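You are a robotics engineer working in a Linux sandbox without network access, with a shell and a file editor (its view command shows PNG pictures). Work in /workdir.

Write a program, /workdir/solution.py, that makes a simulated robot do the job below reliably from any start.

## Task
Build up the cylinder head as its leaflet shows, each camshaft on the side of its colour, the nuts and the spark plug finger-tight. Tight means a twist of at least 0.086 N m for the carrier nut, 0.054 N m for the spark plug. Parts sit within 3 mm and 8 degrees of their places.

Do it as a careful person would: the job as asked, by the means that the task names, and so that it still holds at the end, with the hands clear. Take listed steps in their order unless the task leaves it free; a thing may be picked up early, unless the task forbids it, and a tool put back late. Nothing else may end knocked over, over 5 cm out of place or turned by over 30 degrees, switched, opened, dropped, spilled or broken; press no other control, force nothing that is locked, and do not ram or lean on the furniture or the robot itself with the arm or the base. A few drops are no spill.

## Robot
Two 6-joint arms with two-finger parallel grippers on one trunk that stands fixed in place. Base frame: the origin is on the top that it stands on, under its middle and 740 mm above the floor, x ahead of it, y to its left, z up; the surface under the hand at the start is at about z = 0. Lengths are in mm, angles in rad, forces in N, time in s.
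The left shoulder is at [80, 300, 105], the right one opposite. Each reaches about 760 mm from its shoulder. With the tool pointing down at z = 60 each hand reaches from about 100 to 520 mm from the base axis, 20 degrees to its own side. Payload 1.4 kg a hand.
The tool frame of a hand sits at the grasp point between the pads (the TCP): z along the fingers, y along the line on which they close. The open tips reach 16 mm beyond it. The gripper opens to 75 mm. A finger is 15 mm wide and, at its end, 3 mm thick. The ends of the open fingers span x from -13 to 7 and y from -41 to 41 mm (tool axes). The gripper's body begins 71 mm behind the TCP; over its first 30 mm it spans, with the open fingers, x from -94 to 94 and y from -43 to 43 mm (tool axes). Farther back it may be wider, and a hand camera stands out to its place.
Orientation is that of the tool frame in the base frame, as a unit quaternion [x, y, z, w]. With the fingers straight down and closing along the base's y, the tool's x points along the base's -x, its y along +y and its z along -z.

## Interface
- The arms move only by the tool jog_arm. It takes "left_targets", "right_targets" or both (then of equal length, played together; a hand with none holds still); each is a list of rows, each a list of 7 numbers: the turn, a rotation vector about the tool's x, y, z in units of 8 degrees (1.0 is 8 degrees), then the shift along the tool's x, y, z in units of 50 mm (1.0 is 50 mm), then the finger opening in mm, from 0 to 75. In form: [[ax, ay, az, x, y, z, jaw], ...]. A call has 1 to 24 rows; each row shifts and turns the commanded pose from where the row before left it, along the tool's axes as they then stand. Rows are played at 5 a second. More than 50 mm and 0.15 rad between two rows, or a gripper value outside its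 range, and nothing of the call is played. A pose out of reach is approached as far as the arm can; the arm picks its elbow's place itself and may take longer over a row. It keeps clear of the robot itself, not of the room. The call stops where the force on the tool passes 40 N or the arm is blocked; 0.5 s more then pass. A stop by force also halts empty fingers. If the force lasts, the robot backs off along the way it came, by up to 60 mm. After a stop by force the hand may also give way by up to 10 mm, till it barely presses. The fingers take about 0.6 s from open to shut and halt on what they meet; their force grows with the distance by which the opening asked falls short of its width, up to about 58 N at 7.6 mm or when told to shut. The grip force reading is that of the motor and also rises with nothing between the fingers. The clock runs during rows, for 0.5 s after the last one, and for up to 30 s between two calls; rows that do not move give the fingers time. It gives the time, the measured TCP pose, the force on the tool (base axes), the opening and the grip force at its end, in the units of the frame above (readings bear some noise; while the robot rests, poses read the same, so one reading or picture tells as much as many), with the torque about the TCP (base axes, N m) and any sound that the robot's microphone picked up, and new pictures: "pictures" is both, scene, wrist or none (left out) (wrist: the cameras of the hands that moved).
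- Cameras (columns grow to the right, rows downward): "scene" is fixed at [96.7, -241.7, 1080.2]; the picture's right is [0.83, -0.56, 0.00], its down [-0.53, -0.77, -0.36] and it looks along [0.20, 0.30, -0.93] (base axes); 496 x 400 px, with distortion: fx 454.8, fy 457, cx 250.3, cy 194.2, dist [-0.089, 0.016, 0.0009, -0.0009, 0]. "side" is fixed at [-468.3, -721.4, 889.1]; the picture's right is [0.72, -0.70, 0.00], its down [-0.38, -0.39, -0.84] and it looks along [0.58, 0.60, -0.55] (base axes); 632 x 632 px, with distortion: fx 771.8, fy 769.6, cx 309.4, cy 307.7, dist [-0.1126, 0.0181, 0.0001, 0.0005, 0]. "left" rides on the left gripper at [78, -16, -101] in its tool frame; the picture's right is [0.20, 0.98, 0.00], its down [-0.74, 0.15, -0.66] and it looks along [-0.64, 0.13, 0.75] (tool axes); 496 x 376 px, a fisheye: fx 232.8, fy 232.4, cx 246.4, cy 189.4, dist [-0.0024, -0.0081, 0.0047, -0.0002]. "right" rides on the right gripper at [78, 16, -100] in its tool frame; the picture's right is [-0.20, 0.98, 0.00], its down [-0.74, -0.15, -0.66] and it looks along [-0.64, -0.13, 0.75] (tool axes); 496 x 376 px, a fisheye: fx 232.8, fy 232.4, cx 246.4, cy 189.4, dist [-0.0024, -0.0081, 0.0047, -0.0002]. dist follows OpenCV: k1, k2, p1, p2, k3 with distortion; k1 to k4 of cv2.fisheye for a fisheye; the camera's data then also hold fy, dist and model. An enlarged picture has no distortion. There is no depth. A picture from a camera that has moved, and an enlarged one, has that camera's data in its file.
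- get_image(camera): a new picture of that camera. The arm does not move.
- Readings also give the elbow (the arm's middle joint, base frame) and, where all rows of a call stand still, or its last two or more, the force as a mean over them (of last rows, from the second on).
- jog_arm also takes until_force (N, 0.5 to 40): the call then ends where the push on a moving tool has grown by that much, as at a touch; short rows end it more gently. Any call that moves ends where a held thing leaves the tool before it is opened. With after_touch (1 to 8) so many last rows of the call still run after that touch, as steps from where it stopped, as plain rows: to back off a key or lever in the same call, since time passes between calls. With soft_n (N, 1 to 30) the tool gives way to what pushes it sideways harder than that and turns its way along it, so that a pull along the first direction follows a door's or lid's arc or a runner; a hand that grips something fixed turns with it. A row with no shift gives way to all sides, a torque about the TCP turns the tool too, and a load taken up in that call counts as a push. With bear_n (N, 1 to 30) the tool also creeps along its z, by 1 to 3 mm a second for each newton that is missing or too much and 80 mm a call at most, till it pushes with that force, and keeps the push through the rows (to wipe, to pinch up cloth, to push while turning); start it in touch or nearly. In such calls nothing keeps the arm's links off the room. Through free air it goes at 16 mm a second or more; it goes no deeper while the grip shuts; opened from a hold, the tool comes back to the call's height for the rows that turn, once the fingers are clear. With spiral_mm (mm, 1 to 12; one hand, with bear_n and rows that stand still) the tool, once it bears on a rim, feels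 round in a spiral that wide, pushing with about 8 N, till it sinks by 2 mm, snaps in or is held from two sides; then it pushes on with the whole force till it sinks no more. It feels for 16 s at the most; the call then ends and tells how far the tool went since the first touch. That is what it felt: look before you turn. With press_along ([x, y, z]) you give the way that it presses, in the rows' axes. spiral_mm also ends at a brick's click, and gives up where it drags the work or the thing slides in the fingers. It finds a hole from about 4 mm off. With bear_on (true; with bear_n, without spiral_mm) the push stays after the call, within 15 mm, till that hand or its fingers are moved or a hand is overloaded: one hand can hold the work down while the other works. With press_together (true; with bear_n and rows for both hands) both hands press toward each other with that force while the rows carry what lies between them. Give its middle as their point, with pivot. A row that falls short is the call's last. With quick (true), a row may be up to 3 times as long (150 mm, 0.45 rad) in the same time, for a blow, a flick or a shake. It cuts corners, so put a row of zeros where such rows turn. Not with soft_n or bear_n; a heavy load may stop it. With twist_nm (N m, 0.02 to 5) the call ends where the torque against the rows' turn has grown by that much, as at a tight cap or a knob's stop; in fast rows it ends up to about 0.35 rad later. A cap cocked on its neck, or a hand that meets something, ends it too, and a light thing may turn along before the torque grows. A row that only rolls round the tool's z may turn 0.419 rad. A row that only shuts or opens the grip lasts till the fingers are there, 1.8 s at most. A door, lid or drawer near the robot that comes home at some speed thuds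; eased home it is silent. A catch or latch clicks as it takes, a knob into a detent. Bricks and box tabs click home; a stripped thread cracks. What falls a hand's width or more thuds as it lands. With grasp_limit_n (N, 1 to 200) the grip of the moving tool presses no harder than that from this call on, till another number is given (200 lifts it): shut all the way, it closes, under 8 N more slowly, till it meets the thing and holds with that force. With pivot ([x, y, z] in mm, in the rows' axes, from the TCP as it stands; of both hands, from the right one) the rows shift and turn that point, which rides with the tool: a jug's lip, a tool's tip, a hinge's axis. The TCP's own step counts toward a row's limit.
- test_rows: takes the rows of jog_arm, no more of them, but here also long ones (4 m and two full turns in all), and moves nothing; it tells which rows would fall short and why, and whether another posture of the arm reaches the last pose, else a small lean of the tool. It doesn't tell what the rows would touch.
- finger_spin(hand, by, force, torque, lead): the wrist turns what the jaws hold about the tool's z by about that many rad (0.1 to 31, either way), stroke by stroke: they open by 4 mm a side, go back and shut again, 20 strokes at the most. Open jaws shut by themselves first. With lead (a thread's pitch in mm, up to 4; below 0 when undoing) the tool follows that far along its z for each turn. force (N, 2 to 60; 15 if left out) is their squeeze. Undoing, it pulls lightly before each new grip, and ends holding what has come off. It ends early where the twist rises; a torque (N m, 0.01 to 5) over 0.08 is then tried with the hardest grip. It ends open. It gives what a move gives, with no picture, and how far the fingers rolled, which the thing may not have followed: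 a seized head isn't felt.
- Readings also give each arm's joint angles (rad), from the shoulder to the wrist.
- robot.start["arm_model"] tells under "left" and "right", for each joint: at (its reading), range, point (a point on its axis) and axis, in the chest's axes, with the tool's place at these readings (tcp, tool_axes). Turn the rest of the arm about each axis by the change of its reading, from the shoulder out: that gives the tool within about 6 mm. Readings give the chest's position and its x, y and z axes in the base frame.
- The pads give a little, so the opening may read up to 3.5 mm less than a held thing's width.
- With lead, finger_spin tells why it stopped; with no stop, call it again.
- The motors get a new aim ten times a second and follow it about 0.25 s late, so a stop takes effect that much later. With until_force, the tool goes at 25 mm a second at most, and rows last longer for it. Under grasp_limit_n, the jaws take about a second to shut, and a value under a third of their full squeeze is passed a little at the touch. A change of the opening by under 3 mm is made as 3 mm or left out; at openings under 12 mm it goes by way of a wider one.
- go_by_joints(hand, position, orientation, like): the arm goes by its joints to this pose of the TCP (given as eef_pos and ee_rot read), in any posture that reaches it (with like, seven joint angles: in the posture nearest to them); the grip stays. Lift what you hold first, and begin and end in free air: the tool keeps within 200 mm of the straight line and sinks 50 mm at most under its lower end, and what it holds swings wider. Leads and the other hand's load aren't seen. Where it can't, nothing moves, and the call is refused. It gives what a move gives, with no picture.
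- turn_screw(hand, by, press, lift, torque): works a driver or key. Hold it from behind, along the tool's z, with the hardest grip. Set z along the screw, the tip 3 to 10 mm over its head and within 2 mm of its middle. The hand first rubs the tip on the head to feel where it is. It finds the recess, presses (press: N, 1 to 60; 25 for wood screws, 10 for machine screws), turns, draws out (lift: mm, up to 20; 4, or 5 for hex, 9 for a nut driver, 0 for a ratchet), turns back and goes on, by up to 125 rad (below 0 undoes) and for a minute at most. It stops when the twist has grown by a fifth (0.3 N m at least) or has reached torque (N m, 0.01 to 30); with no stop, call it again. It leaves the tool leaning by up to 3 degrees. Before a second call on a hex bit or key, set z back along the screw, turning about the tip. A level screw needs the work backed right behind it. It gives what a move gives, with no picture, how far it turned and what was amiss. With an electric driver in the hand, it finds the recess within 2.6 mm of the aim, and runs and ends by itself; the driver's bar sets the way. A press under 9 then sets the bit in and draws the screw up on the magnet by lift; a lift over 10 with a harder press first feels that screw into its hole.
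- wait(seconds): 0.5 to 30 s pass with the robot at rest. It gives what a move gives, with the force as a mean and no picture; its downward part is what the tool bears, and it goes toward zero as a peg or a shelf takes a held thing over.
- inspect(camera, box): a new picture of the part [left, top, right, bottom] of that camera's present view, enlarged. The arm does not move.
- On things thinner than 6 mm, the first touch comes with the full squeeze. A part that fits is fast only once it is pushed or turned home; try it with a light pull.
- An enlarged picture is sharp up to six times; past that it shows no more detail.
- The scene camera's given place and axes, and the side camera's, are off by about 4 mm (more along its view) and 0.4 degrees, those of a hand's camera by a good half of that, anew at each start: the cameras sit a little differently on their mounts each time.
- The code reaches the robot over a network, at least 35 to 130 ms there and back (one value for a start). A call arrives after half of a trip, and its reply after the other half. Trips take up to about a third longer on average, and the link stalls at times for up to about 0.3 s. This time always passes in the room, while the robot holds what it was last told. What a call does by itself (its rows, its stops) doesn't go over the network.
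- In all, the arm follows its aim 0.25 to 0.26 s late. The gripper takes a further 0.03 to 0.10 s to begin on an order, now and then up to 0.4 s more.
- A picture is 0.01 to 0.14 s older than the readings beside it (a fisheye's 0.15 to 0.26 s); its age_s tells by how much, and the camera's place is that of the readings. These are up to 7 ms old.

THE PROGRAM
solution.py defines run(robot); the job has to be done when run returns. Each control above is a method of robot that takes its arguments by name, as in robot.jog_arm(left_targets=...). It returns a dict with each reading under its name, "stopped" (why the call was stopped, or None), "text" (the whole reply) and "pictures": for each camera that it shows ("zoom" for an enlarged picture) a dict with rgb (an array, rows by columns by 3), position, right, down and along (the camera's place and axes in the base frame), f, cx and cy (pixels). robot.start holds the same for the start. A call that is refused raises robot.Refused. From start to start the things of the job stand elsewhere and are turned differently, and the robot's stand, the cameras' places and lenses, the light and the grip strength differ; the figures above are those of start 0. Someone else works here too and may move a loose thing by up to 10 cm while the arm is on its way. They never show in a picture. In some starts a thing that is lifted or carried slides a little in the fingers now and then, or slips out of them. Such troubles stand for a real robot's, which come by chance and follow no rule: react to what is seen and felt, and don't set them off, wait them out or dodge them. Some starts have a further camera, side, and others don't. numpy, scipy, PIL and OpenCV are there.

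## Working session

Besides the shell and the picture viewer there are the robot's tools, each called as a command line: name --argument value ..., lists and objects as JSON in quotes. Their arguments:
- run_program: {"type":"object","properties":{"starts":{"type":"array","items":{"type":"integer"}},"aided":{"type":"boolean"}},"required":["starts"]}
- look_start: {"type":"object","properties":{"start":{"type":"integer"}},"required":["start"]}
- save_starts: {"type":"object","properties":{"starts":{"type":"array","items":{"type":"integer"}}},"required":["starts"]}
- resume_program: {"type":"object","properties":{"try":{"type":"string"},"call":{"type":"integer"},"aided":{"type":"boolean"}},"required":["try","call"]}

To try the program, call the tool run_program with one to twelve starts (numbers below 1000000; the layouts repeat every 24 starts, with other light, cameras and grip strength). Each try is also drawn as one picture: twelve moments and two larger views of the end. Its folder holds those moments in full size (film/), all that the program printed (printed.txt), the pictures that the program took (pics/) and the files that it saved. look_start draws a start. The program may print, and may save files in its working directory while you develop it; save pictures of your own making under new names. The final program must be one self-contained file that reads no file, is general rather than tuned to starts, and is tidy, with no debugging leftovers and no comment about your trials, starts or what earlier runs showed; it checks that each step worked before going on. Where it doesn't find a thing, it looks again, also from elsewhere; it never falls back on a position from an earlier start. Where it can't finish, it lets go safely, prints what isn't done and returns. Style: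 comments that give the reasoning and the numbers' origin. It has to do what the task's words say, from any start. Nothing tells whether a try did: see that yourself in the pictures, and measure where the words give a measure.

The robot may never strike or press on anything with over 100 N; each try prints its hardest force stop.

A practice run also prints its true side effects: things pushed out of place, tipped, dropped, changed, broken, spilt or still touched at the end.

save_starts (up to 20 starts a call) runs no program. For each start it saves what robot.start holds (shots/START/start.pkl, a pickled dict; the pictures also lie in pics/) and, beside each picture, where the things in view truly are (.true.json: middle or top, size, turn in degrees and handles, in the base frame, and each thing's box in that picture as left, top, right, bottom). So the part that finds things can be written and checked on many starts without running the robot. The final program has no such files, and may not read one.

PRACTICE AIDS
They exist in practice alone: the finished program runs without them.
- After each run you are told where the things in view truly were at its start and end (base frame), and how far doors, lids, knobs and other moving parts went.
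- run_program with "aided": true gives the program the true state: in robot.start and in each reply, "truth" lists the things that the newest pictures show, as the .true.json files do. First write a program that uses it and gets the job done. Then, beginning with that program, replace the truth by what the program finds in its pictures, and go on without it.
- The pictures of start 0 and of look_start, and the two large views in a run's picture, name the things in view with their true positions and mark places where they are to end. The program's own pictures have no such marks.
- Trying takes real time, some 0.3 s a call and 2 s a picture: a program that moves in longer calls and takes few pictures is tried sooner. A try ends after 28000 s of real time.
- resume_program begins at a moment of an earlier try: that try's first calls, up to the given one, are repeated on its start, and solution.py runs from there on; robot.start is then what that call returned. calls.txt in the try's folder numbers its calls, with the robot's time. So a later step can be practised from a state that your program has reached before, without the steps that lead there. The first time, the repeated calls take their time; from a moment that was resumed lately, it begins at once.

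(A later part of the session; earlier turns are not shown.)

```bash
cd /workdir && ls && wc -l src/*.py w/*.py && cat build.sh && cat src/00_head.py src/10_geometry.py src/20_shape.py
```

```text
build.sh
pics
runs
shots
solution.py
src
start0
w
    10 src/00_head.py
    77 src/10_geometry.py
   133 src/20_shape.py
   155 src/25_models.py
   230 src/30_view.py
   265 src/40_arm.py
   101 src/45_space.py
    38 src/50_calibrate.py
    85 src/55_kinds.py
    36 w/ba.py
    16 w/cal1.py
    29 w/cal2.py
    23 w/camfit.py
    22 w/dbg.py
    76 w/dev.py
    84 w/ex.py
    24 w/fing.py
    35 w/fingfit.py
    60 w/fits.py
    13 w/fr.py
    10 w/fr2.py
     8 w/grid.py
    50 w/headfit.py
     8 w/headfit2.py
    22 w/heads.py
    22 w/kin0.py
    14 w/mont.py
    13 w/plot.py
    17 w/rect.py
  1094 w/sol.py
    18 w/t.py
    18 w/tri.py
    11 w/viz.py
  2817 total
#!/bin/bash
cd /workdir; cat src/*.py > w/sol.py
"""Build up the cylinder head."""
import itertools
import math
from functools import cached_property, lru_cache

import cv2
import numpy as np
from scipy.optimize import least_squares
from scipy.spatial import ConvexHull
from scipy.spatial.transform import Rotation

# ---------------------------------------------------------------------------
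# Geometry. Poses are 4 x 4 matrices, lengths mm, angles rad.
# ---------------------------------------------------------------------------
DEG = np.pi / 180
EX, EY, EZ = np.eye(3)


def pose(rot=None, pos=(0, 0, 0)):
    T = np.eye(4)
    if rot is not None:
        T[:3, :3] = rot
    T[:3, 3] = pos
    return T


def shift(x=0.0, y=0.0, z=0.0):
    return pose(None, (x, y, z))


def rot_x(a):
    c, s = np.cos(a), np.sin(a)
    return np.array([[1, 0, 0, 0], [0, c, -s, 0], [0, s, c, 0], [0, 0, 0, 1.0]])


def rot_y(a):
    c, s = np.cos(a), np.sin(a)
    return np.array([[c, 0, s, 0], [0, 1, 0, 0], [-s, 0, c, 0], [0, 0, 0, 1.0]])


def rot_z(a):
    c, s = np.cos(a), np.sin(a)
    return np.array([[c, -s, 0, 0], [s, c, 0, 0], [0, 0, 1, 0], [0, 0, 0, 1.0]])


def inv(T):
    return pose(T[:3, :3].T, -T[:3, :3].T @ T[:3, 3])


def apply(T, points):
    return np.asarray(points, float) @ T[:3, :3].T + T[:3, 3]


def from_step(step):
    """Pose of a step given as (shift, rotation vector)."""
    return pose(cv2.Rodrigues(np.array(step[3:], float))[0], step[:3])


def to_step(T):
    return np.r_[T[:3, 3], Rotation.from_matrix(T[:3, :3]).as_rotvec()]


def norm(v):
    return np.linalg.norm(v, axis=-1)


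def unit(v):
    v = np.asarray(v, float)
    return v / (norm(v)[..., None] + 1e-12)


def wrap(a, period=2 * np.pi):
    return (a + period / 2) % period - period / 2


def angle_between(a, b):
    return np.arctan2(norm(np.cross(a, b)), np.dot(a, b))


def turn_onto(a, b):
    """The least turn that takes direction a to direction b."""
    return from_step(np.r_[0, 0, 0, unit(np.cross(a, b)) * angle_between(a, b)])


def heading(T):
    return np.arctan2(T[1, 0], T[0, 0])


# ---------------------------------------------------------------------------
# Shapes: the edges that a camera sees of a thing, and convex solids that
# serve both to hide edges and to keep the hand clear of it.
# ---------------------------------------------------------------------------
def polygon(radius, sides, turn=0.0):
    a = turn + np.arange(sides) * 2 * np.pi / sides
    return radius * np.c_[np.cos(a), np.sin(a)]


class Solid:
    """The convex hull of some corners."""

    def __init__(self, corners):
        self.corners = np.asarray(corners, float)
        hull = ConvexHull(self.corners)
        planes = np.unique(hull.equations.round(6), axis=0)
        self.normals, self.offsets = planes[:, :3], planes[:, 3]
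        self.triangles = self.corners[hull.simplices]
        self.low, self.high = self.corners.min(axis=0), self.corners.max(axis=0)

    def skin(self, spacing):
        """Points all over the surface, no farther apart than spacing."""
        points = []
        for a, b, c in self.triangles:
            n = int(np.ceil(max(norm(b - a), norm(c - a), norm(c - b)) / spacing))
            i, j = np.tril_indices(n + 1)
            points.append(a + np.outer(i / n, b - a) + np.outer(j / n, c - b))
        return np.vstack(points)

    def distance(self, points):
        """How far points lie outside (a lower bound beyond corners); < 0 inside."""
        return (points @ self.normals.T + self.offsets).max(axis=1)

    def hides(self, eye, points, grow):
        """Whether the solid, grown by so much, stands between eye and points."""
        start = self.normals @ eye + self.offsets - grow
        slope = (points - eye) @ self.normals.T
        at = -start / np.where(np.abs(slope) < 1e-9, 1e-9, slope)
        enter = np.where(slope < 0, at, 0).max(axis=1)
        leave = np.where(slope >= 0, at, 1).min(axis=1)
        return np.maximum(enter, 0) < np.minimum(leave, 1)


class Shape:
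    """Edge samples (points with tangents), round walls and solids of one thing."""

    def __init__(self, spacing):
        self.spacing = spacing
        self.points, self.tangents = np.zeros((0, 3)), np.zeros((0, 3))
        self.walls, self.solids = [], []

    def _add(self, points, tangents):
        self.points = np.vstack([self.points, points])
        self.tangents = np.vstack([self.tangents, np.broadcast_to(tangents, points.shape)])

    def _fractions(self, length, least=1):
        n = max(least, int(round(round(length, 0) / self.spacing)))
        return (np.arange(n)[:, None] + 0.5) / n

    def line(self, *corners):
        for a, b in zip(np.array(corners[:-1], float), np.array(corners[1:], float)):
            self._add(a + (b - a) * self._fractions(norm(b - a)), unit(b - a))

    def arc(self, T, radius, start=0.0, end=2 * np.pi):
        """Part of a circle round the z axis of T."""
        a = start + (end - start) * self._fractions(radius * (end - start), 4)
        x, y = T[:3, 0], T[:3, 1]
        self._add(T[:3, 3] + radius * (np.cos(a) * x + np.sin(a) * y), np.cos(a) * y - np.sin(a) * x)

    def box(self, low, high):
        self.solids.append(Solid([(x, y, z) for x in (low[0], high[0]) for y in (low[1], high[1])
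                                  for z in (low[2], high[2])]))

    def prism(self, T, radius, z0, z1, sides=12):
        self.solids.append(Solid(apply(T, [(x, y, z) for x, y in polygon(radius, sides) for z in (z0, z1)])))

    def cylinder(self, T, radius, z0, z1, rims=(True, True)):
        """A cylinder round the z axis of T: its rims, its outline and its solid."""
        for z, shown in zip((z0, z1), rims):
            if shown:
                self.arc(T @ shift(z=z), radius)
        heights = z0 + (z1 - z0) * self._fractions(z1 - z0)
        self.walls.append((T[:3, 3] + heights * T[:3, 2], T[:3, 2], radius))
        self.prism(T, radius, z0, z1, 16)

    def extrusion(self, T, outline, z0, z1, uprights=True):
        """A convex outline (x, y) drawn out along the z axis of T."""
        low, high = (apply(T, [(x, y, z) for x, y in outline]) for z in (z0, z1))
        for rim in (low, high):
            self.line(*rim, rim[0])
        for ends in zip(low, high) if uprights else ():
            self.line(*ends)
        self.solids.append(Solid([*low, *high]))

    def edges(self, eye):
        """The samples that can be seen from eye, given in the shape's own frame."""
        points, tangents = [self.points], [self.tangents]
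        for middles, axis, radius in self.walls:
            out = eye - middles[0]
            out -= axis * (out @ axis)
            if norm(out) > 1.5 * radius:
                c = radius / norm(out)
                across = np.sqrt(1 - c * c) * np.cross(axis, unit(out))
                for side in (-1, 1):
                    points.append(middles + radius * (c * unit(out) + side * across))
                    tangents.append(np.broadcast_to(axis, middles.shape))
        points, tangents = np.vstack(points), np.vstack(tangents)
        seen = ~self.hides(eye, points, -0.25)
        return points[seen], tangents[seen]

    def hides(self, eye, points, grow):
        hidden = np.zeros(len(points), bool)
        for solid in self.solids:
            hidden |= solid.hides(eye, points, grow)
        return hidden

    def distance(self, points):
        return np.min([solid.distance(points) for solid in self.solids], axis=0)

    @cached_property
    def corners(self):
        return np.vstack([solid.corners for solid in self.solids])

    @cached_property
    def skin(self):
        """Points over the outer surface, about 1.5 spacings apart."""
        points = np.vstack([solid.skin(self.spacing) for solid in self.solids])
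        points = points[self.distance(points) > -0.3]
        points = points[np.argsort(-points[:, 2])]          # of each cell the highest is kept
        cells = np.floor(points / (1.5 * self.spacing)).astype(int)
        return np.vstack([self.corners, points[np.unique(cells, axis=0, return_index=True)[1]]])
```

```bash
cd /workdir && cat src/25_models.py src/30_view.py
```

```text
# ---------------------------------------------------------------------------
# The kit, measured from enlarged pictures. The head's frame lies on the table
# under the spark plug, x toward the INLET label, y toward the sprockets.
# ---------------------------------------------------------------------------
PLATE_HALF, PLATE_TOP, DECK_TOP = 88.0, 10.0, 60.0
VALVE_X, VALVE_Y, GUIDE_TOP, VALVE_TOP = 38.0, 19.0, 75.0, 79.3
BOSS_TOP = 73.0
WALL_Y, WALL_TOP = 52.0, 98.0
STUD_X, STUD_TOP = 61.0, 129.0
LOBE_BASE, LOBE_NOSE, LOBE_RISE = 13.7, 6.2, 13.9     # two radii, and how far their centres are apart
SIGNS = (-1, 1)


def head_shape():
    s = Shape(3.0)
    s.solids.append(Solid([(a * x, b * y, z) for a in SIGNS for b in SIGNS for z in (0, PLATE_TOP)
                           for x, y in ((PLATE_HALF, 82), (82, PLATE_HALF))]))
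    s.box((-73, -62, 0), (73, 62, DECK_TOP))
    s.cylinder(np.eye(4), 12.8, DECK_TOP, BOSS_TOP, (False, True))
    s.arc(shift(z=BOSS_TOP), 5.3)
    saddle = 10.35
    for a in SIGNS:
        s.line((a * PLATE_HALF, -78, 9.4), (a * PLATE_HALF, 78, 9.4))
        s.line((-78, a * PLATE_HALF, 9.4), (78, a * PLATE_HALF, 9.4))
        s.line(*[(a * x, y, DECK_TOP) for x, y in ((59, -25), (59, 25), (71, 25), (71, -25), (59, -25))])
        y0, y1 = a * WALL_Y - 8, a * WALL_Y + 8
        s.arc(shift(0, a * WALL_Y, WALL_TOP), 5.45)
        s.box((-71, y0, DECK_TOP), (71, y1, WALL_TOP - saddle))
        for x0, x1 in ((-71, -VALVE_X - saddle), (saddle - VALVE_X, VALVE_X - saddle), (VALVE_X + saddle, 71)):
            s.box((x0, y0, DECK_TOP), (x1, y1, WALL_TOP))
            s.line(*[(x, y, WALL_TOP) for x, y in ((x0, y0), (x1, y0), (x1, y1), (x0, y1), (x0, y0))])
        for b in SIGNS:
            s.cylinder(shift(b * STUD_X, a * WALL_Y), 3.85, WALL_TOP, STUD_TOP, (False, True))
            for y in (y0, y1):
                s.arc(shift(b * VALVE_X, y, WALL_TOP) @ rot_x(np.pi / 2), saddle, np.pi, 2 * np.pi)
            valve = shift(b * VALVE_X, a * VALVE_Y)
            s.cylinder(valve, 17.3, DECK_TOP, GUIDE_TOP, (False, True))
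            s.arc(valve @ shift(z=GUIDE_TOP), 13.4)
            s.cylinder(valve, 9.45, VALVE_TOP - 3, VALVE_TOP, (False, True))
    return s



def tappet_shape(spacing):
    """Origin under the open end."""
    s = Shape(spacing)
    s.cylinder(np.eye(4), 13.0, 0, 21.4)
    s.arc(shift(z=22), 12.5)
    return s


def dowel_shape(spacing):
    s = Shape(spacing)
    s.cylinder(np.eye(4), 5.0, 1.0, 22.8)
    for z in (0, 24):
        s.arc(shift(z=z), 3.8)
    s.prism(np.eye(4), 3.7, 0, 24)
    return s


def nut_shape(spacing):
    """Origin under the flange, two corners of the hexagon on x."""
    s = Shape(spacing)
    s.cylinder(np.eye(4), 8.1, 0, 1.6)
    s.extrusion(np.eye(4), polygon(7.4, 6), 1.6, 10.4)
    s.arc(shift(z=11), 4.85)
    return s


def plug_shape(spacing):
    """Origin at the end of the thread, two corners of the hexagon on x."""
    s = Shape(spacing)
    s.cylinder(np.eye(4), 4.9, 0, 14, (True, False))
    s.cylinder(np.eye(4), 7.4, 14, 24, (True, False))
    s.prism(np.eye(4), 9.1, 24, 33.4)
    s.cylinder(np.eye(4), 5.3, 33.4, 65, (False, True))
    for z in (43.6, 45.2):                       # the green ring
        s.arc(shift(z=z), 5.35)
    s.cylinder(np.eye(4), 2.9, 65, 73, (False, True))
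    return s


def carrier_shape(spacing):
    """Origin under the dowel hole, x along the bar."""
    s = Shape(spacing)
    length, width, top, saddle = 69.7, 7.7, 18.0, 10.4
    s.box((-length, -width, 0), (length, width, top))
    s.line(*[(a * length, b * width, top) for a, b in ((1, 1), (1, -1), (-1, -1), (-1, 1), (1, 1))])
    s.arc(shift(z=top), 5.55)
    for a in SIGNS:
        s.arc(shift(a * STUD_X, 0, top), 4.65)
        s.line((a * length, -width, 0), (a * length, width, 0))
        for x in (9.0, 52.4):                    # where the machined pads end
            s.line(*[(a * x, b * width, z) for b, z in ((-1, 0), (-1, top), (1, top), (1, 0))])
        for y in (-width, width):
            s.arc(shift(a * VALVE_X, y) @ rot_x(np.pi / 2), saddle, 0, np.pi)
            s.line((a * length, y, 0), (a * (VALVE_X + saddle), y, 0))
            s.line((0, y, 0), (a * (VALVE_X - saddle), y, 0))
    return s


def camshaft_shape(spacing):
    """Origin midway between the journals, y toward the sprocket, z toward the lobes' noses."""
    s = Shape(spacing)
    axis = rot_x(-np.pi / 2) @ rot_z(-np.pi / 2)
    for radius, y0, y1 in ((8.0, -64, 70.3), (10.0, -61, -43.4), (8.3, -5.6, 5.6),
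                           (12.5, 40.8, 42.5), (10.0, 43.4, 61), (12.5, 61.9, 63.6)):
        s.cylinder(axis, radius, y0, y1)
    base, nose, rise = LOBE_BASE, LOBE_NOSE, LOBE_RISE
    flank = np.arccos((base - nose) / rise)
    lobe = [(base * np.cos(a), base * np.sin(a)) for a in np.linspace(flank, 2 * np.pi - flank, 14)]
    lobe += [(rise + nose * np.cos(a), nose * np.sin(a)) for a in np.linspace(-flank, flank, 7)]
    for y in (-VALVE_Y, VALVE_Y):
        s.extrusion(axis, lobe, y - 6, y + 6, uprights=False)
        s.cylinder(axis, base, y - 6, y + 6, (False, False))
    s.prism(axis, 25.5, 70.3, 76.2, 24)
    s.prism(axis, 6.0, 76.2, 80)
    for y in (70.3, 76.2):
        for a, b in polygon(15.1, 4, np.pi / 4):
            s.arc(axis @ shift(a, b, y), 4.2)
    return s


# The fingers are flat blades. Each row is a height (tool z), how far the blade reaches back
# there (tool x) and its thickness; the front edge stays at x = 6.6.
TIP_Z, BLADE_FRONT = 15.5, 6.6
BLADE = ((TIP_Z, -6.5, 2.4), (-10, -28.5, 6.9), (-31, -52, 15.5), (-46, -82, 22), (-62, -94, 23))


@lru_cache(maxsize=None)
def hand_shape(gap):
    """The gripper at an opening, in its tool frame."""
    s = Shape(1.5)
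    for side in SIGNS:
        def place(x, out, z):
            return x, side * (gap / 2 + out), z
        for rows in zip(BLADE, BLADE[1:]):
            s.solids.append(Solid([place(x, out, z) for z, back, thick in rows
                                   for x in (back, BLADE_FRONT) for out in (0, thick)]))
        s.line(place(6.7, 2.13, 14.8), place(6.7, 6.5, -8.2))
        s.line(place(6.7, 9.15, -17.2), place(6.7, 18.95, -39.2))
        s.line(place(-5, 0, TIP_Z), place(5, 0, TIP_Z))
        s.line(place(-6.7, 0, 14.8), place(-25.3, 0, -9.2))
    s.box((-96, -44, -101), (10, 44, -60))
    s.box((-80, -36, -260), (-8, 36, -101))
    return s


@lru_cache(maxsize=None)
def camera_solid(name):
    """The hand's camera and its stalk, which stand out on the tool's +x side."""
    y = -16 if name == "left" else 16
    cube = [(78 + a, y + b, -105 + c) for a in (-18, 18) for b in (-18, 18) for c in (-18, 18)]
    return Solid(cube + [(-20, b, c) for b in (-10, 10) for c in (-101, -125)])

# ---------------------------------------------------------------------------
# Pictures, and fitting shapes to their edges.
# ---------------------------------------------------------------------------
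def camera_pose(picture):
    axes = np.array([picture["right"], picture["down"], picture["along"]], float).T
    u, _, vt = np.linalg.svd(axes)
    return pose(u @ vt, picture["position"])


class View:
    """An enlarged picture (a pinhole view) and the best known pose of its camera."""
    DIRECTIONS = 12

    def __init__(self, picture, camera, screens=()):
        self.rgb = np.asarray(picture["rgb"])
        self.f = float(picture["f"])
        self.centre = np.array([picture["cx"], picture["cy"]], float)
        self.size = np.array(self.rgb.shape[1::-1])
        self.camera = camera
        self.screens = list(screens)          # (shape, pose) of what may stand in the way
        # The root evens out the contrast of edges in shadow and in light.
        tone = cv2.GaussianBlur(np.sqrt(self.rgb.astype(np.float32) * 255), (0, 0), 0.7)
        self.gx = cv2.Scharr(tone, cv2.CV_32F, 1, 0, scale=1 / 32)
        self.gy = cv2.Scharr(tone, cv2.CV_32F, 0, 1, scale=1 / 32)
        self._maps = {}

    def project(self, points):
        local = apply(inv(self.camera), points)
        return self.centre + self.f * local[..., :2] / np.maximum(local[..., 2:], 1e-3)

    def inside(self, pixels, margin=2):
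        return ((pixels >= margin) & (pixels <= self.size - 1 - margin)).all(axis=-1)

    def ray(self, pixels):
        xy = (np.asarray(pixels, float) - self.centre) / self.f
        return unit(np.concatenate([xy, np.ones_like(xy[..., :1])], axis=-1)) @ self.camera[:3, :3].T

    def on_plane(self, pixels, z):
        eye, ray = self.camera[:3, 3], self.ray(pixels)
        return eye + ray * (z - eye[2]) / np.minimum(ray[..., 2:], -1e-3)

    def scale(self, point):
        """Pixels to the millimetre at a point."""
        return self.f / max(apply(inv(self.camera), point)[2], 1e-3)

    def unhidden(self, points, grow=1.0):
        seen = np.ones(len(points), bool)
        for shape, T in self.screens:
            back = inv(T)
            seen &= ~shape.hides(apply(back, self.camera[:3, 3]), apply(back, points), grow)
        return seen

    def outline(self, shape, T):
        """A shape's visible edge samples: own points, pixels, and normals in the picture."""
        points, tangents = shape.edges(apply(inv(T), self.camera[:3, 3]))
        world = apply(T, points)
        pixels = self.project(world)
        along = unit(self.project(world + 0.1 * tangents @ T[:3, :3].T) - pixels)
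        keep = self.inside(pixels)
        keep[keep] = self.unhidden(world[keep])
        return points[keep], pixels[keep], along[keep, ::-1] * (1, -1)

    def _slopes(self, pixels):
        flat = pixels.reshape(len(pixels), -1, 2).astype(np.float32)
        return [cv2.remap(g, flat, None, cv2.INTER_LINEAR).reshape(*pixels.shape[:-1], 3)
                for g in (self.gx, self.gy)]

    def nearest_edges(self, pixels, normals, reach):
        """For each sample the offset of the best edge along its normal, and its strength (0..1)."""
        steps = np.arange(-reach - 0.5, reach + 0.75, 0.5)
        tangents = normals[:, ::-1] * (-1, 1)
        grid = (pixels[:, None, None] + steps[:, None, None] * normals[:, None, None]
                + np.array([-1.5, 0, 1.5])[:, None] * tangents[:, None, None])
        gx, gy = (g.mean(axis=2) for g in self._slopes(grid))
        across = norm(gx * normals[:, None, :1] + gy * normals[:, None, 1:])
        along = norm(gx * tangents[:, None, :1] + gy * tangents[:, None, 1:])
        before, at, after = across[:, :-2], across[:, 1:-1], across[:, 2:]
        # An edge counts by how far its slope across outweighs twice its slope along;
        # the grain of the pictures reaches about 2.
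        clear = np.maximum(at - 2 * along[:, 1:-1] - 1.5, 0)
        strength = np.where((at >= before) & (at > after), clear / (clear + 4), 0)
        best = np.argmax(strength * np.exp(-0.5 * (steps[1:-1] / (0.7 * reach)) ** 2), axis=1)
        i = np.arange(len(best)), best
        bend = np.minimum(before[i] - 2 * at[i] + after[i], -1e-6)
        return steps[1:-1][best] + np.clip(0.25 * (before[i] - after[i]) / bend, -0.5, 0.5), strength[i]

    def support(self, shape, T, within=0.3):
        """The share of a shape's visible samples with an edge within so many mm, and their count."""
        _, pixels, normals = self.outline(shape, T)
        if len(pixels) < 8:
            return 0.0, len(pixels)
        reach = max(1.0, round(2 * within * self.scale(T[:3, 3])) / 2)
        _, strength = self.nearest_edges(pixels, normals, reach)
        return float(np.minimum(strength / 0.4, 1).mean()), len(pixels)

    def edge_maps(self, spread):
        """For each direction, how much better an edge of it is near a pixel than is usual there."""
        if spread not in self._maps:
            maps = []
            xx, xy, yy = ((a * b).sum(axis=2) for a, b in
                          ((self.gx, self.gx), (self.gx, self.gy), (self.gy, self.gy)))
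            disc = cv2.getStructuringElement(cv2.MORPH_ELLIPSE, (2 * spread + 1,) * 2)
            for k in range(self.DIRECTIONS):
                c, s = np.cos(k * np.pi / self.DIRECTIONS), np.sin(k * np.pi / self.DIRECTIONS)
                across = np.maximum(c * c * xx + 2 * c * s * xy + s * s * yy, 0)
                clear = np.maximum(np.sqrt(across) - 2 * np.sqrt(np.maximum(xx + yy - across, 0)) - 1.5, 0)
                near = cv2.GaussianBlur(cv2.dilate(clear / (clear + 4), disc), (0, 0), 0.5 + spread / 2)
                maps.append(near - 0.7 * cv2.blur(near, (12 * spread + 9,) * 2))
            self._maps[spread] = np.array(maps)
        return self._maps[spread]

    def slide(self, shape, T, reach, spread):
        """How well the outline fits at each shift of up to reach pixels: an array, rows down."""
        _, pixels, normals = self.outline(shape, T)
        score = np.zeros((2 * reach + 1,) * 2, np.float32)
        maps = self.edge_maps(spread)
        kinds = np.round(np.arctan2(normals[:, 1], normals[:, 0]) * self.DIRECTIONS / np.pi).astype(int)
        for (x, y), kind in zip(np.round(pixels).astype(int), kinds % self.DIRECTIONS):
            x0, y0 = max(x - reach, 0), max(y - reach, 0)
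            part = maps[kind, y0:y + reach + 1, x0:x + reach + 1]
            x0, y0 = x0 - x + reach, y0 - y + reach
            score[y0:y0 + part.shape[0], x0:x0 + part.shape[1]] += part
        return score / max(len(pixels), 8)


def peaks(score, count, apart):
    """The best local maxima of a score map as (value, (x, y) from the map's middle)."""
    tops = np.argwhere(score >= cv2.dilate(score, np.ones((2 * apart + 1,) * 2, np.uint8)))
    values = score[tuple(tops.T)]
    return [(float(values[i]), tops[i, ::-1] - np.array(score.shape[::-1]) // 2)
            for i in np.argsort(-values)[:count]]


def doubt(T, spread, frame=None):
    """Covariance of a pose in its own axes, from three shifts and three turns in another frame's."""
    if frame is None:
        frame = pose(None, T[:3, 3])
    rel = inv(T) @ frame
    carry = np.zeros((6, 6))
    carry[:3, :3] = carry[3:, 3:] = rel[:3, :3]
    carry[:3, 3:] = np.cross(rel[:3, 3], rel[:3, :3].T).T
    return carry @ np.diag(np.square(spread)) @ carry.T


def fit(views, shape, T, covariance, reaches, start=None):
    """Move a shape onto the edges in some views.

    T is where it is expected and covariance how far off that may be; reaches are the distances
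    in mm over which edges are sought, round by round. Gives the pose and its information matrix
    from the pictures alone.
    """
    prior = np.linalg.inv(covariance)
    now = T if start is None else start
    information = np.zeros((6, 6))
    for reach in reaches:
        slopes, misses, weights, widths = [], [], [], []
        for view in views:
            points, pixels, normals = view.outline(shape, now)
            if len(points) < 6:
                continue
            in_pixels = max(1.5, round(2 * reach * view.scale(now[:3, 3])) / 2)
            miss, strength = view.nearest_edges(pixels, normals, in_pixels)
            to_camera = inv(view.camera) @ now
            local = apply(to_camera, points)
            pull = np.c_[normals, -(normals * local[:, :2]).sum(axis=1) / local[:, 2]]
            pull = (pull * view.f / local[:, 2:]) @ to_camera[:3, :3]
            slopes.append(np.c_[pull, np.cross(points, pull)])
            misses.append(miss)
            weights.append(strength)
            widths.append(np.full(len(miss), max(0.5, in_pixels / 4)))
        if not slopes:
            break
        slopes, misses, weights, widths = map(np.concatenate, (slopes, misses, weights, widths))
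        off, step = to_step(inv(T) @ now), np.zeros(6)
        for slack in (4, 2, 1, 1, 1):
            w = weights / (1 + ((misses - slopes @ step) / (slack * widths)) ** 2) ** 2 / (2 * widths) ** 2
            information = slopes.T @ (slopes * w[:, None])
            step = np.linalg.solve(information + prior, slopes.T @ (w * misses) - prior @ off)
        now = now @ from_step(step)
    return now, information



def search(view, shape, guesses, reach, covariance, anchor=(0, 0, 0), level=True, keep=4, fine=True):
    """Find a shape within reach (mm) of one of some poses: (support, pose, information), best first.

    The outline is slid over the picture and the best few places are fitted. With level the
    shape slides at its height, else square to the line of sight. anchor is its middle.
    """
    found, eye = [], view.camera[:3, 3]
    for T in guesses:
        middle = apply(T, anchor)
        scale = view.scale(middle)
        spread = int(np.clip(round(0.6 * scale), 1, 4))
        for value, offset in peaks(view.slide(shape, T, int(reach * scale) + 1, spread), keep, 2 * spread + 1):
            pixel = view.project(middle) + offset
            moved = view.on_plane(pixel, middle[2]) if level else eye + view.ray(pixel) * norm(middle - eye)
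            found.append((value, shift(*(moved - middle)) @ T, max(1.0, 2.5 / scale)))
    results = []
    for _, T, wide in sorted(found, key=lambda f: -f[0])[:keep]:
        reaches = wide * np.array([2, 1.5, 1, 0.6, 0.4, 0.3] if fine else [1.5, 1, 0.6])
        T, information = fit([view], shape, T, covariance(T), reaches)
        results.append((view.support(shape, T)[0], T, information))
    return sorted(results, key=lambda r: -r[0])


def raw_pixels(lens, local):
    """Where points in a camera's frame lie in its plain, distorted picture."""
    off_axis, k = norm(local[..., :2])[..., None] + 1e-9, lens["dist"]
    if lens["model"] == "fisheye":
        a = np.arctan2(off_axis, local[..., 2:])
        radius = a * (1 + k[0] * a ** 2 + k[1] * a ** 4 + k[2] * a ** 6 + k[3] * a ** 8)
    else:
        a = np.minimum(off_axis / np.maximum(local[..., 2:], 1e-3), 1.2)
        radius = a * (1 + k[0] * a ** 2 + k[1] * a ** 4)
    return local[..., :2] / off_axis * radius * (lens["f"], lens["fy"]) + (lens["cx"], lens["cy"])


def enlarge(robot, name, camera, point, radius):
    """An enlarged picture of a ball round a point, or None if little of it is in view."""
    lens = robot.start["pictures"][name]
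    local = apply(inv(camera), point)
    across = turn_onto(EZ, unit(local))[:3, :2]
    rim = raw_pixels(lens, local + polygon(radius, 16) @ across.T)
    size = lens["rgb"].shape[1::-1]
    low, high = np.clip(rim.min(axis=0), 0, size), np.clip(rim.max(axis=0) + 1, 0, size)
    if local[2] <= 0 or (high - low < np.maximum(0.4 * np.ptp(rim, axis=0), 12)).any():
        return None
    return robot.inspect(camera=name, box=[int(v) for v in (*low, *high)])["pictures"]["zoom"]
```

```bash
cd /workdir && cat src/40_arm.py src/45_space.py
```

```text
# ---------------------------------------------------------------------------
# The arms. Joints, in this order: base, shoulder, elbow, wrist pitch, wrist
# side, roll. Link lengths and ranges are those of robot.start["arm_model"].
# ---------------------------------------------------------------------------
JOINT_LOW = np.array([-2.58, -1.535, 0.40, -1.535, -1.535, -2.059])
JOINT_HIGH = np.array([2.58, 2.059, 3.054, 1.535, 1.535, 2.059])
SHOULDER_OUT, UPPER_ARM, WRIST_LINK = 20.0, 264.0, 74.0
FOREARM, FOREARM_BEND = math.hypot(60, 245), math.atan2(60, 245)
TCP_FROM_WRIST = np.array([44.0, 0.0, 166.3])
# A joint rests short of its command by its friction: half widths of that dead band (rad).
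DEAD_BAND = np.array([12, 24, 21, 22, 22, 16]) * 1e-3
HOLD = 0.5                                        # share of it kept at rest, to keep the gears in mesh
JOINT_MARGIN = 0.05                               # leaves room for the command to lead the joint
STEP_NOISE = 2.0e-3                               # how exactly a joint can be stepped (rad)
# A link trails its motor by this share of the motor's lag, the base by its gears' play at most.
GIVE = np.array([0.7, 0.04, 0.04, 0.04, 0.15, 0.12])
MOST_GIVE = np.array([4, 10, 10, 10, 20, 20]) * 1e-3
SHOULDER_FLEX = 7.5e-3                            # further sag with the upper arm level (rad)


class Trouble(Exception):
    """A step did not work as planned."""


def link_frames(q, base):
    """The frame after each joint, and last the tool's."""
    frames = [shift(*base) @ rot_z(q[0])]
    for step in (shift(SHOULDER_OUT) @ rot_y(q[1]), shift(z=UPPER_ARM) @ rot_y(q[2]),
                 shift(-60, 0, 245) @ rot_y(q[3]), shift(z=WRIST_LINK) @ rot_x(q[4]), rot_z(q[5]),
                 shift(*TCP_FROM_WRIST)):
        frames.append(frames[-1] @ step)
    return frames


def forward(q, base):
    return link_frames(q, base)[-1]


def inverse(T, base):
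    """The joints for a tool pose, elbow up, or None where the arm is too short."""
    x, y, z = T[:3, 3] - T[:3, :3] @ TCP_FROM_WRIST - base
    turn = math.atan2(y, x)
    local = rot_z(-turn)[:3, :3] @ T[:3, :3]
    pitch = math.atan2(local[0, 2], local[2, 2]) % (2 * math.pi)
    out = math.hypot(x, y) - SHOULDER_OUT - WRIST_LINK * math.sin(pitch)
    up = z - WRIST_LINK * math.cos(pitch)
    c = (out * out + up * up - UPPER_ARM ** 2 - FOREARM ** 2) / (2 * UPPER_ARM * FOREARM)
    if abs(c) > 1:
        return None
    bend = math.acos(c)
    shoulder = math.atan2(out, up) - math.atan2(FOREARM * math.sin(bend), UPPER_ARM + FOREARM * c)
    elbow = bend + FOREARM_BEND
    return np.array([turn, shoulder, elbow, pitch - shoulder - elbow,
                     -math.asin(np.clip(local[1, 2], -1, 1)), math.atan2(local[1, 0], local[1, 1])])


def jacobian(q, base, point):
    """Shift of a point of the tool, and the tool's turn, for each joint (base axes)."""
    frames = link_frames(q, base)
    axes = [F[:3, k] for F, k in zip(frames, (2, 1, 1, 1, 0, 2))]
    return np.array([np.r_[np.cross(a, point - F[:3, 3]), a] for F, a in zip(frames, axes)]).T


def tool_down(point, yaw=0.0, lean=0.0):
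    """A tool pose: the fingers point down and lean toward the direction yaw, away from the camera."""
    return shift(*point) @ rot_z(yaw) @ rot_y(np.pi - lean)


class Arm:
    """One arm: what it was told, what it reads, and where its hand truly is."""

    def __init__(self, robot, name):
        self.robot, self.name = robot, name
        start = robot.start
        self.base = np.r_[start["arm_model"][name]["point"][0][:2], start["chest position"][2]].round()
        self.offsets = np.zeros(6)                # true joint angles less the read ones
        self.centre, self.width = np.zeros(6), DEAD_BAND.copy()     # command less reading, at rest
        self.way = np.zeros(6)                    # the way each joint was last driven
        self.command = None                       # as joints; aim is the same as a pose
        self.read(start)
        self.command, self.aim, self.sure = self.q, forward(self.q, self.base), False
        self.jaw = self.gap
        self.mount = inv(forward(self.q, self.base)) @ camera_pose(start["pictures"][name])
        self.held = None                          # (shape, its pose in the tool frame)

    def read(self, reply):
        angles = reply[self.name + "_joint angles"]
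        side = -1 if self.name == "left" else 1
        q = np.array([side * angles[0], angles[1], angles[3], angles[4],
                      side * (angles[5] - np.pi / 2), side * angles[6]])
        # The angles are good to 0.6 mrad and the tool's place to 0.2 mm; both are made use of.
        T = forward(q, self.base)
        slopes = jacobian(q, self.base, T[:3, 3])[:3] * 0.6e-3
        q += 0.6e-3 * slopes.T @ np.linalg.solve(slopes @ slopes.T + 0.2 ** 2 * np.eye(3),
                                                 reply[self.name + "_eef_pos"] - T[:3, 3])
        if self.command is not None:
            q -= np.clip(GIVE * (self.command - q), -MOST_GIVE, MOST_GIVE)
        self.q, self.gap, self.reply = q, reply[self.name + "_finger_gap"], reply

    # -- where the hand truly is -------------------------------------------------------------
    @staticmethod
    def sagged(q):
        return q + np.array([0, SHOULDER_FLEX * math.sin(q[1]), 0, 0, 0, 0])

    def pose_at(self, q):
        return forward(self.sagged(q) + self.offsets, self.base)

    @property
    def pose(self):
        return self.pose_at(self.q)

    def joints_for(self, T, margin=JOINT_MARGIN):
        """The readings at which the tool truly has this pose, or None if it is out of reach."""
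        q = inverse(T, self.base)
        if q is None:
            return None
        q = 2 * q - self.sagged(q) - self.offsets
        return q if (q > JOINT_LOW + margin).all() and (q < JOINT_HIGH - margin).all() else None

    def azimuth(self, point):
        return math.atan2(point[1] - self.base[1], point[0] - self.base[0])

    # -- commands ----------------------------------------------------------------------------
    def anchor(self):
        """Make the command exactly known again. The hand must be in free air."""
        q = np.clip(self.q + self.centre, JOINT_LOW + 0.02, JOINT_HIGH - 0.02)
        T = forward(q, self.base)
        try:
            reply = self.robot.go_by_joints(hand=self.name, position=T[:3, 3].round(1).tolist(),
                                            orientation=Rotation.from_matrix(T[:3, :3]).as_quat().tolist())
        except self.robot.Refused:
            return
        self.command, self.aim, self.sure = q, T, not reply["stopped"]
        self.read(reply)

    def rows(self, commands, jaws):
        """The rows for some joint commands, a long one split, and the commanded pose they end at."""
        rows, here, before = [], self.aim, self.command
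        for q, jaw in zip(commands, jaws):
            whole = to_step(inv(here) @ forward(q, self.base))
            n = int(max(norm(whole[:3]) / 45, norm(whole[3:]) / 0.14)) + 1
            for k in range(1, n + 1):
                step = to_step(inv(here) @ forward(before + (q - before) * k / n, self.base))
                # The robot rounds each row to 0.1 mm; so must this account, or it would drift.
                step = np.r_[step[:3].round(1), step[3:].round(4)]
                rows.append([*(step[3:] / (8 * DEG)).tolist(), *(step[:3] / 50).tolist(), float(jaw)])
                here = here @ from_step(step)
            before = q
        return rows, here

    def play(self, commands, jaws=None, **options):
        """Play joint commands, a row each."""
        commands = [np.clip(q, JOINT_LOW + 0.004, JOINT_HIGH - 0.004) for q in commands]
        jaws = jaws or [self.jaw] * len(commands)
        rows, self.aim = self.rows(commands, jaws)
        self.command, self.jaw = commands[-1], jaws[-1]
        for k in range(0, len(rows), 24):
            reply = self.robot.jog_arm(**{self.name + "_targets": rows[k:k + 24]}, **options)
            self.read(reply)
            if reply["stopped"] or "out of reach" in reply["text"]:
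                self.lose_count(reply)
                if reply["stopped"] or k + 24 < len(rows):
                    raise Trouble(f"the {self.name} arm was stopped: {reply['stopped'] or 'out of reach'}")

    def lose_count(self, reply):
        """After a stop or a row that fell short, the command is only known to be near the reading."""
        self.command, self.sure = None, False
        self.read(reply)
        self.command = self.q + (0 if reply["stopped"] else self.centre + HOLD * self.way * self.width)
        self.aim = forward(self.command, self.base)

    def leading(self, path):
        """Commands that lead each joint along a path by its dead band, and the last ways driven."""
        commands, driven, before = [], np.zeros(6), self.q
        for q in path:
            moves = np.abs(q - before) > 7e-4
            driven = np.where(moves, np.sign(q - before), driven)
            before = np.where(moves, q, before)
            commands.append(q + self.centre + np.where(driven, driven, HOLD * self.way) * self.width)
        return commands, driven

    def follow(self, path, free=True):
        """Move through joint angles, a row each. In free air the dead bands are learnt."""
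        before = self.q
        commands, driven = self.leading(path)
        self.way = np.where(driven, driven, self.way)
        # Three more rows let the arm arrive; then the lead is eased, or the joints would creep on.
        self.play(commands + commands[-1:] * 2 + [path[-1] + self.centre + HOLD * self.way * self.width])
        if free and self.sure:
            moved = np.abs(self.q - before) > 1.5e-3
            # A joint that stuck needs a little more than it was given.
            short = np.where(moved, np.clip(path[-1] - self.q, -0.03, 0.03), driven * 2.5e-3) * (driven != 0)
            self.centre += np.where(moved, 0.4, 0.7) * short
            self.width = np.clip(self.width + 0.25 * driven * short, 0.6 * DEAD_BAND, 1.6 * DEAD_BAND)

    def line(self, goal, step=12.0, start=None):
        """Joint readings along a straight line to a true pose, easing out; None if out of reach."""
        start = self.pose if start is None else start
        whole = to_step(inv(start) @ goal)
        n = int(max(norm(whole[:3]) / step, norm(whole[3:]) / (step / 150))) + 1
        shares = [k / n for k in range(1, n)] + ([1 - 0.3 / n] if n > 1 else []) + [1]
        path = [self.joints_for(start @ from_step(whole * share), 0.02) for share in shares]
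        return None if any(q is None for q in path) else path

    def move(self, goal, step=12.0, free=True):
        path = self.line(goal, step)
        if path is None:
            raise Trouble(f"the {self.name} arm cannot reach along a line")
        self.follow(path, free)

    def error(self, goal, point):
        """What a point of the tool (tool frame) and the tool's turn lack of a pose, in base axes."""
        now = self.pose
        return np.r_[apply(goal, point) - apply(now, point), to_step(goal @ inv(now))[3:]]

    def correction(self, goal, point, limits):
        """The joint step that best makes up an error.

        Each joint that is moved lands a little off, so only those are moved that are worth it:
        in the end just the wrist, whose levers are short.
        """
        lack = self.error(goal, point) / limits
        slopes = jacobian(self.q + self.offsets, self.base, apply(self.pose, point)) / limits[:, None]
        best = np.inf, None
        for count in range(1, 7):
            for joints in map(list, itertools.combinations(range(6), count)):
                step = np.zeros(6)
                step[joints] = np.linalg.lstsq(slopes[:, joints], lack, rcond=None)[0]
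                cost = norm(lack - slopes @ step) ** 2 + ((STEP_NOISE * slopes[:, joints]) ** 2).sum()
                if cost < best[0] and (np.abs(self.q + step - (JOINT_LOW + JOINT_HIGH) / 2)
                                       < (JOINT_HIGH - JOINT_LOW) / 2 - 0.02).all():
                    best = cost, step
        if best[1] is None:
            raise Trouble(f"the {self.name} arm is at a joint's limit")
        return best[1]

    def settle(self, goal, point, sideways, height, tilt=1.0 * DEG, turn=1.5 * DEG, tries=8):
        """Bring a point of the tool to where a pose has it. Tells whether that came within the limits."""
        limits = np.array([sideways, sideways, height, tilt, tilt, turn])
        for _ in range(tries):
            lack = self.error(goal, point) / limits
            if max(norm(lack[:2]), abs(lack[2]), norm(lack[3:5]), abs(lack[5])) <= 1:
                return True
            self.follow([self.q + self.correction(goal, point, limits)])
        return False

    def relax(self):
        """Command the middle of every dead band, so that the arm bears on nothing."""
        self.play([self.q + self.centre])

    def grip(self, opening, **options):
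        self.play([self.command] * 2, [opening] * 2, **options)

    # -- the camera --------------------------------------------------------------------------
    def look(self, point, radius):
        """An enlarged view of a ball round a point, or None if the camera does not see it."""
        picture = enlarge(self.robot, self.name, self.pose @ self.mount, point, radius)
        if picture is None:
            return None
        tool = self.pose
        view = View(picture, tool @ self.mount, [(hand_shape(round(self.gap)), tool)])
        view.tool, view.links = tool, self.sagged(self.q)
        return view


# ---------------------------------------------------------------------------
# Keeping clear of things, and ways through the free space.
# ---------------------------------------------------------------------------
class Thing:
    """A shape at a pose."""

    def __init__(self, shape, T):
        self.shape, self.pose = shape, T


class Space:
    """What a hand has to keep clear of: things as clouds of points, big plain ones as solids."""
    ENOUGH = 20.0                                 # clearances are not worked out beyond this

    def __init__(self, things, blocks):
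        self.cloud = np.vstack([apply(t.pose, t.shape.skin) for t in things])
        self.blocks = blocks

    def near(self, point, radius=330.0):
        part = Space.__new__(Space)
        part.cloud, part.blocks = self.cloud[norm(self.cloud - point) < radius], self.blocks
        return part

    def clearance(self, solids, T):
        """The least distance from solids, given in the frame T, to anything but the table."""
        corners = np.vstack([solid.corners for solid in solids])
        world = apply(T, corners)
        least = min([self.ENOUGH] + [block.distance(world).min() for block in self.blocks])
        points = self.cloud[self.cloud[:, 2] > world[:, 2].min() - least]
        points = apply(inv(T), points)
        points = points[((points > corners.min(axis=0) - least) & (points < corners.max(axis=0) + least)).all(axis=1)]
        for solid in solids:
            close = points[((points > solid.low - least) & (points < solid.high + least)).all(axis=1)]
            if len(close):
                least = min(least, solid.distance(close).min())
        return least


def hand_solids(arm, gap):
    return hand_shape(round(gap)).solids + [camera_solid(arm.name)]


def lowest(solids, T):
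    return min(apply(T, solid.corners)[:, 2].min() for solid in solids)


def moving_solids(arm):
    """The hand and what it holds, in the tool frame."""
    solids = hand_solids(arm, max(arm.gap, arm.jaw))
    if arm.held:
        shape, T = arm.held
        solids = solids + [Solid(apply(T, shape.corners))]
    return solids


def lifted(arm, T, rise):
    """Joints for a pose raised by so much, with the tool leaning outward as far as the reach demands."""
    T = shift(z=rise) @ T
    place = shift(*T[:3, 3]) @ rot_z(arm.azimuth(T[:3, 3]))
    for lean in np.arange(0, 70, 4) * DEG:
        q = arm.joints_for(place @ rot_y(-lean) @ inv(place) @ T)
        if q is not None:
            return q
    return None


def joint_line(arm, a, b, step):
    """Rows from one set of joints to another, so that the tool goes at most step mm in each."""
    marks = [forward(a + (b - a) * k / 4, arm.base) for k in range(5)]
    steps = np.array([to_step(inv(A) @ B) for A, B in zip(marks, marks[1:])])
    n = int(4 * max(norm(steps[:, :3]).max() / step, norm(steps[:, 3:]).max() / (step / 280))) + 1
    return [a + (b - a) * k / n for k in range(1, n + 1)]


def route(arm, goal, space):
    """Rows of joints to goal: up, across and down, no higher than it takes to pass over everything."""
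    solids = moving_solids(arm)

    def room(q):
        T = arm.pose_at(q)
        return min(space.clearance(solids, T), lowest(solids, T))

    ends = [(q, arm.pose_at(q)) for q in (arm.q, goal)]
    # The arm trails a quick move by up to a centimetre; near its ends it goes slowly.
    needs = [min(8.0, room(q) - 1.0) for q, _ in ends]
    for height in (0, 45, 75, 110, 150, 190, 230):
        tops = [q if lowest(solids, T) >= height else lifted(arm, T, height - lowest(solids, T)) for q, T in ends]
        if any(q is None for q in tops):
            continue
        legs = ((arm.q, tops[0], needs[0]), (tops[0], tops[1], 14.0), (tops[1], goal, needs[1]))
        if all(room(q) >= need for a, b, need in legs for q in joint_line(arm, a, b, 16.0)):
            rows = []
            for (a, b, _), step in zip(legs, (24.0, 36.0, 20.0)):
                if np.abs(b - a).max() > 1e-4:
                    leg = joint_line(arm, a, b, step)
                    last = leg[-2] if len(leg) > 1 else a
                    rows += leg[:-1] + [0.3 * last + 0.7 * b, b]
            return rows or [goal]
    raise Trouble(f"the {arm.name} arm has no clear way")
```

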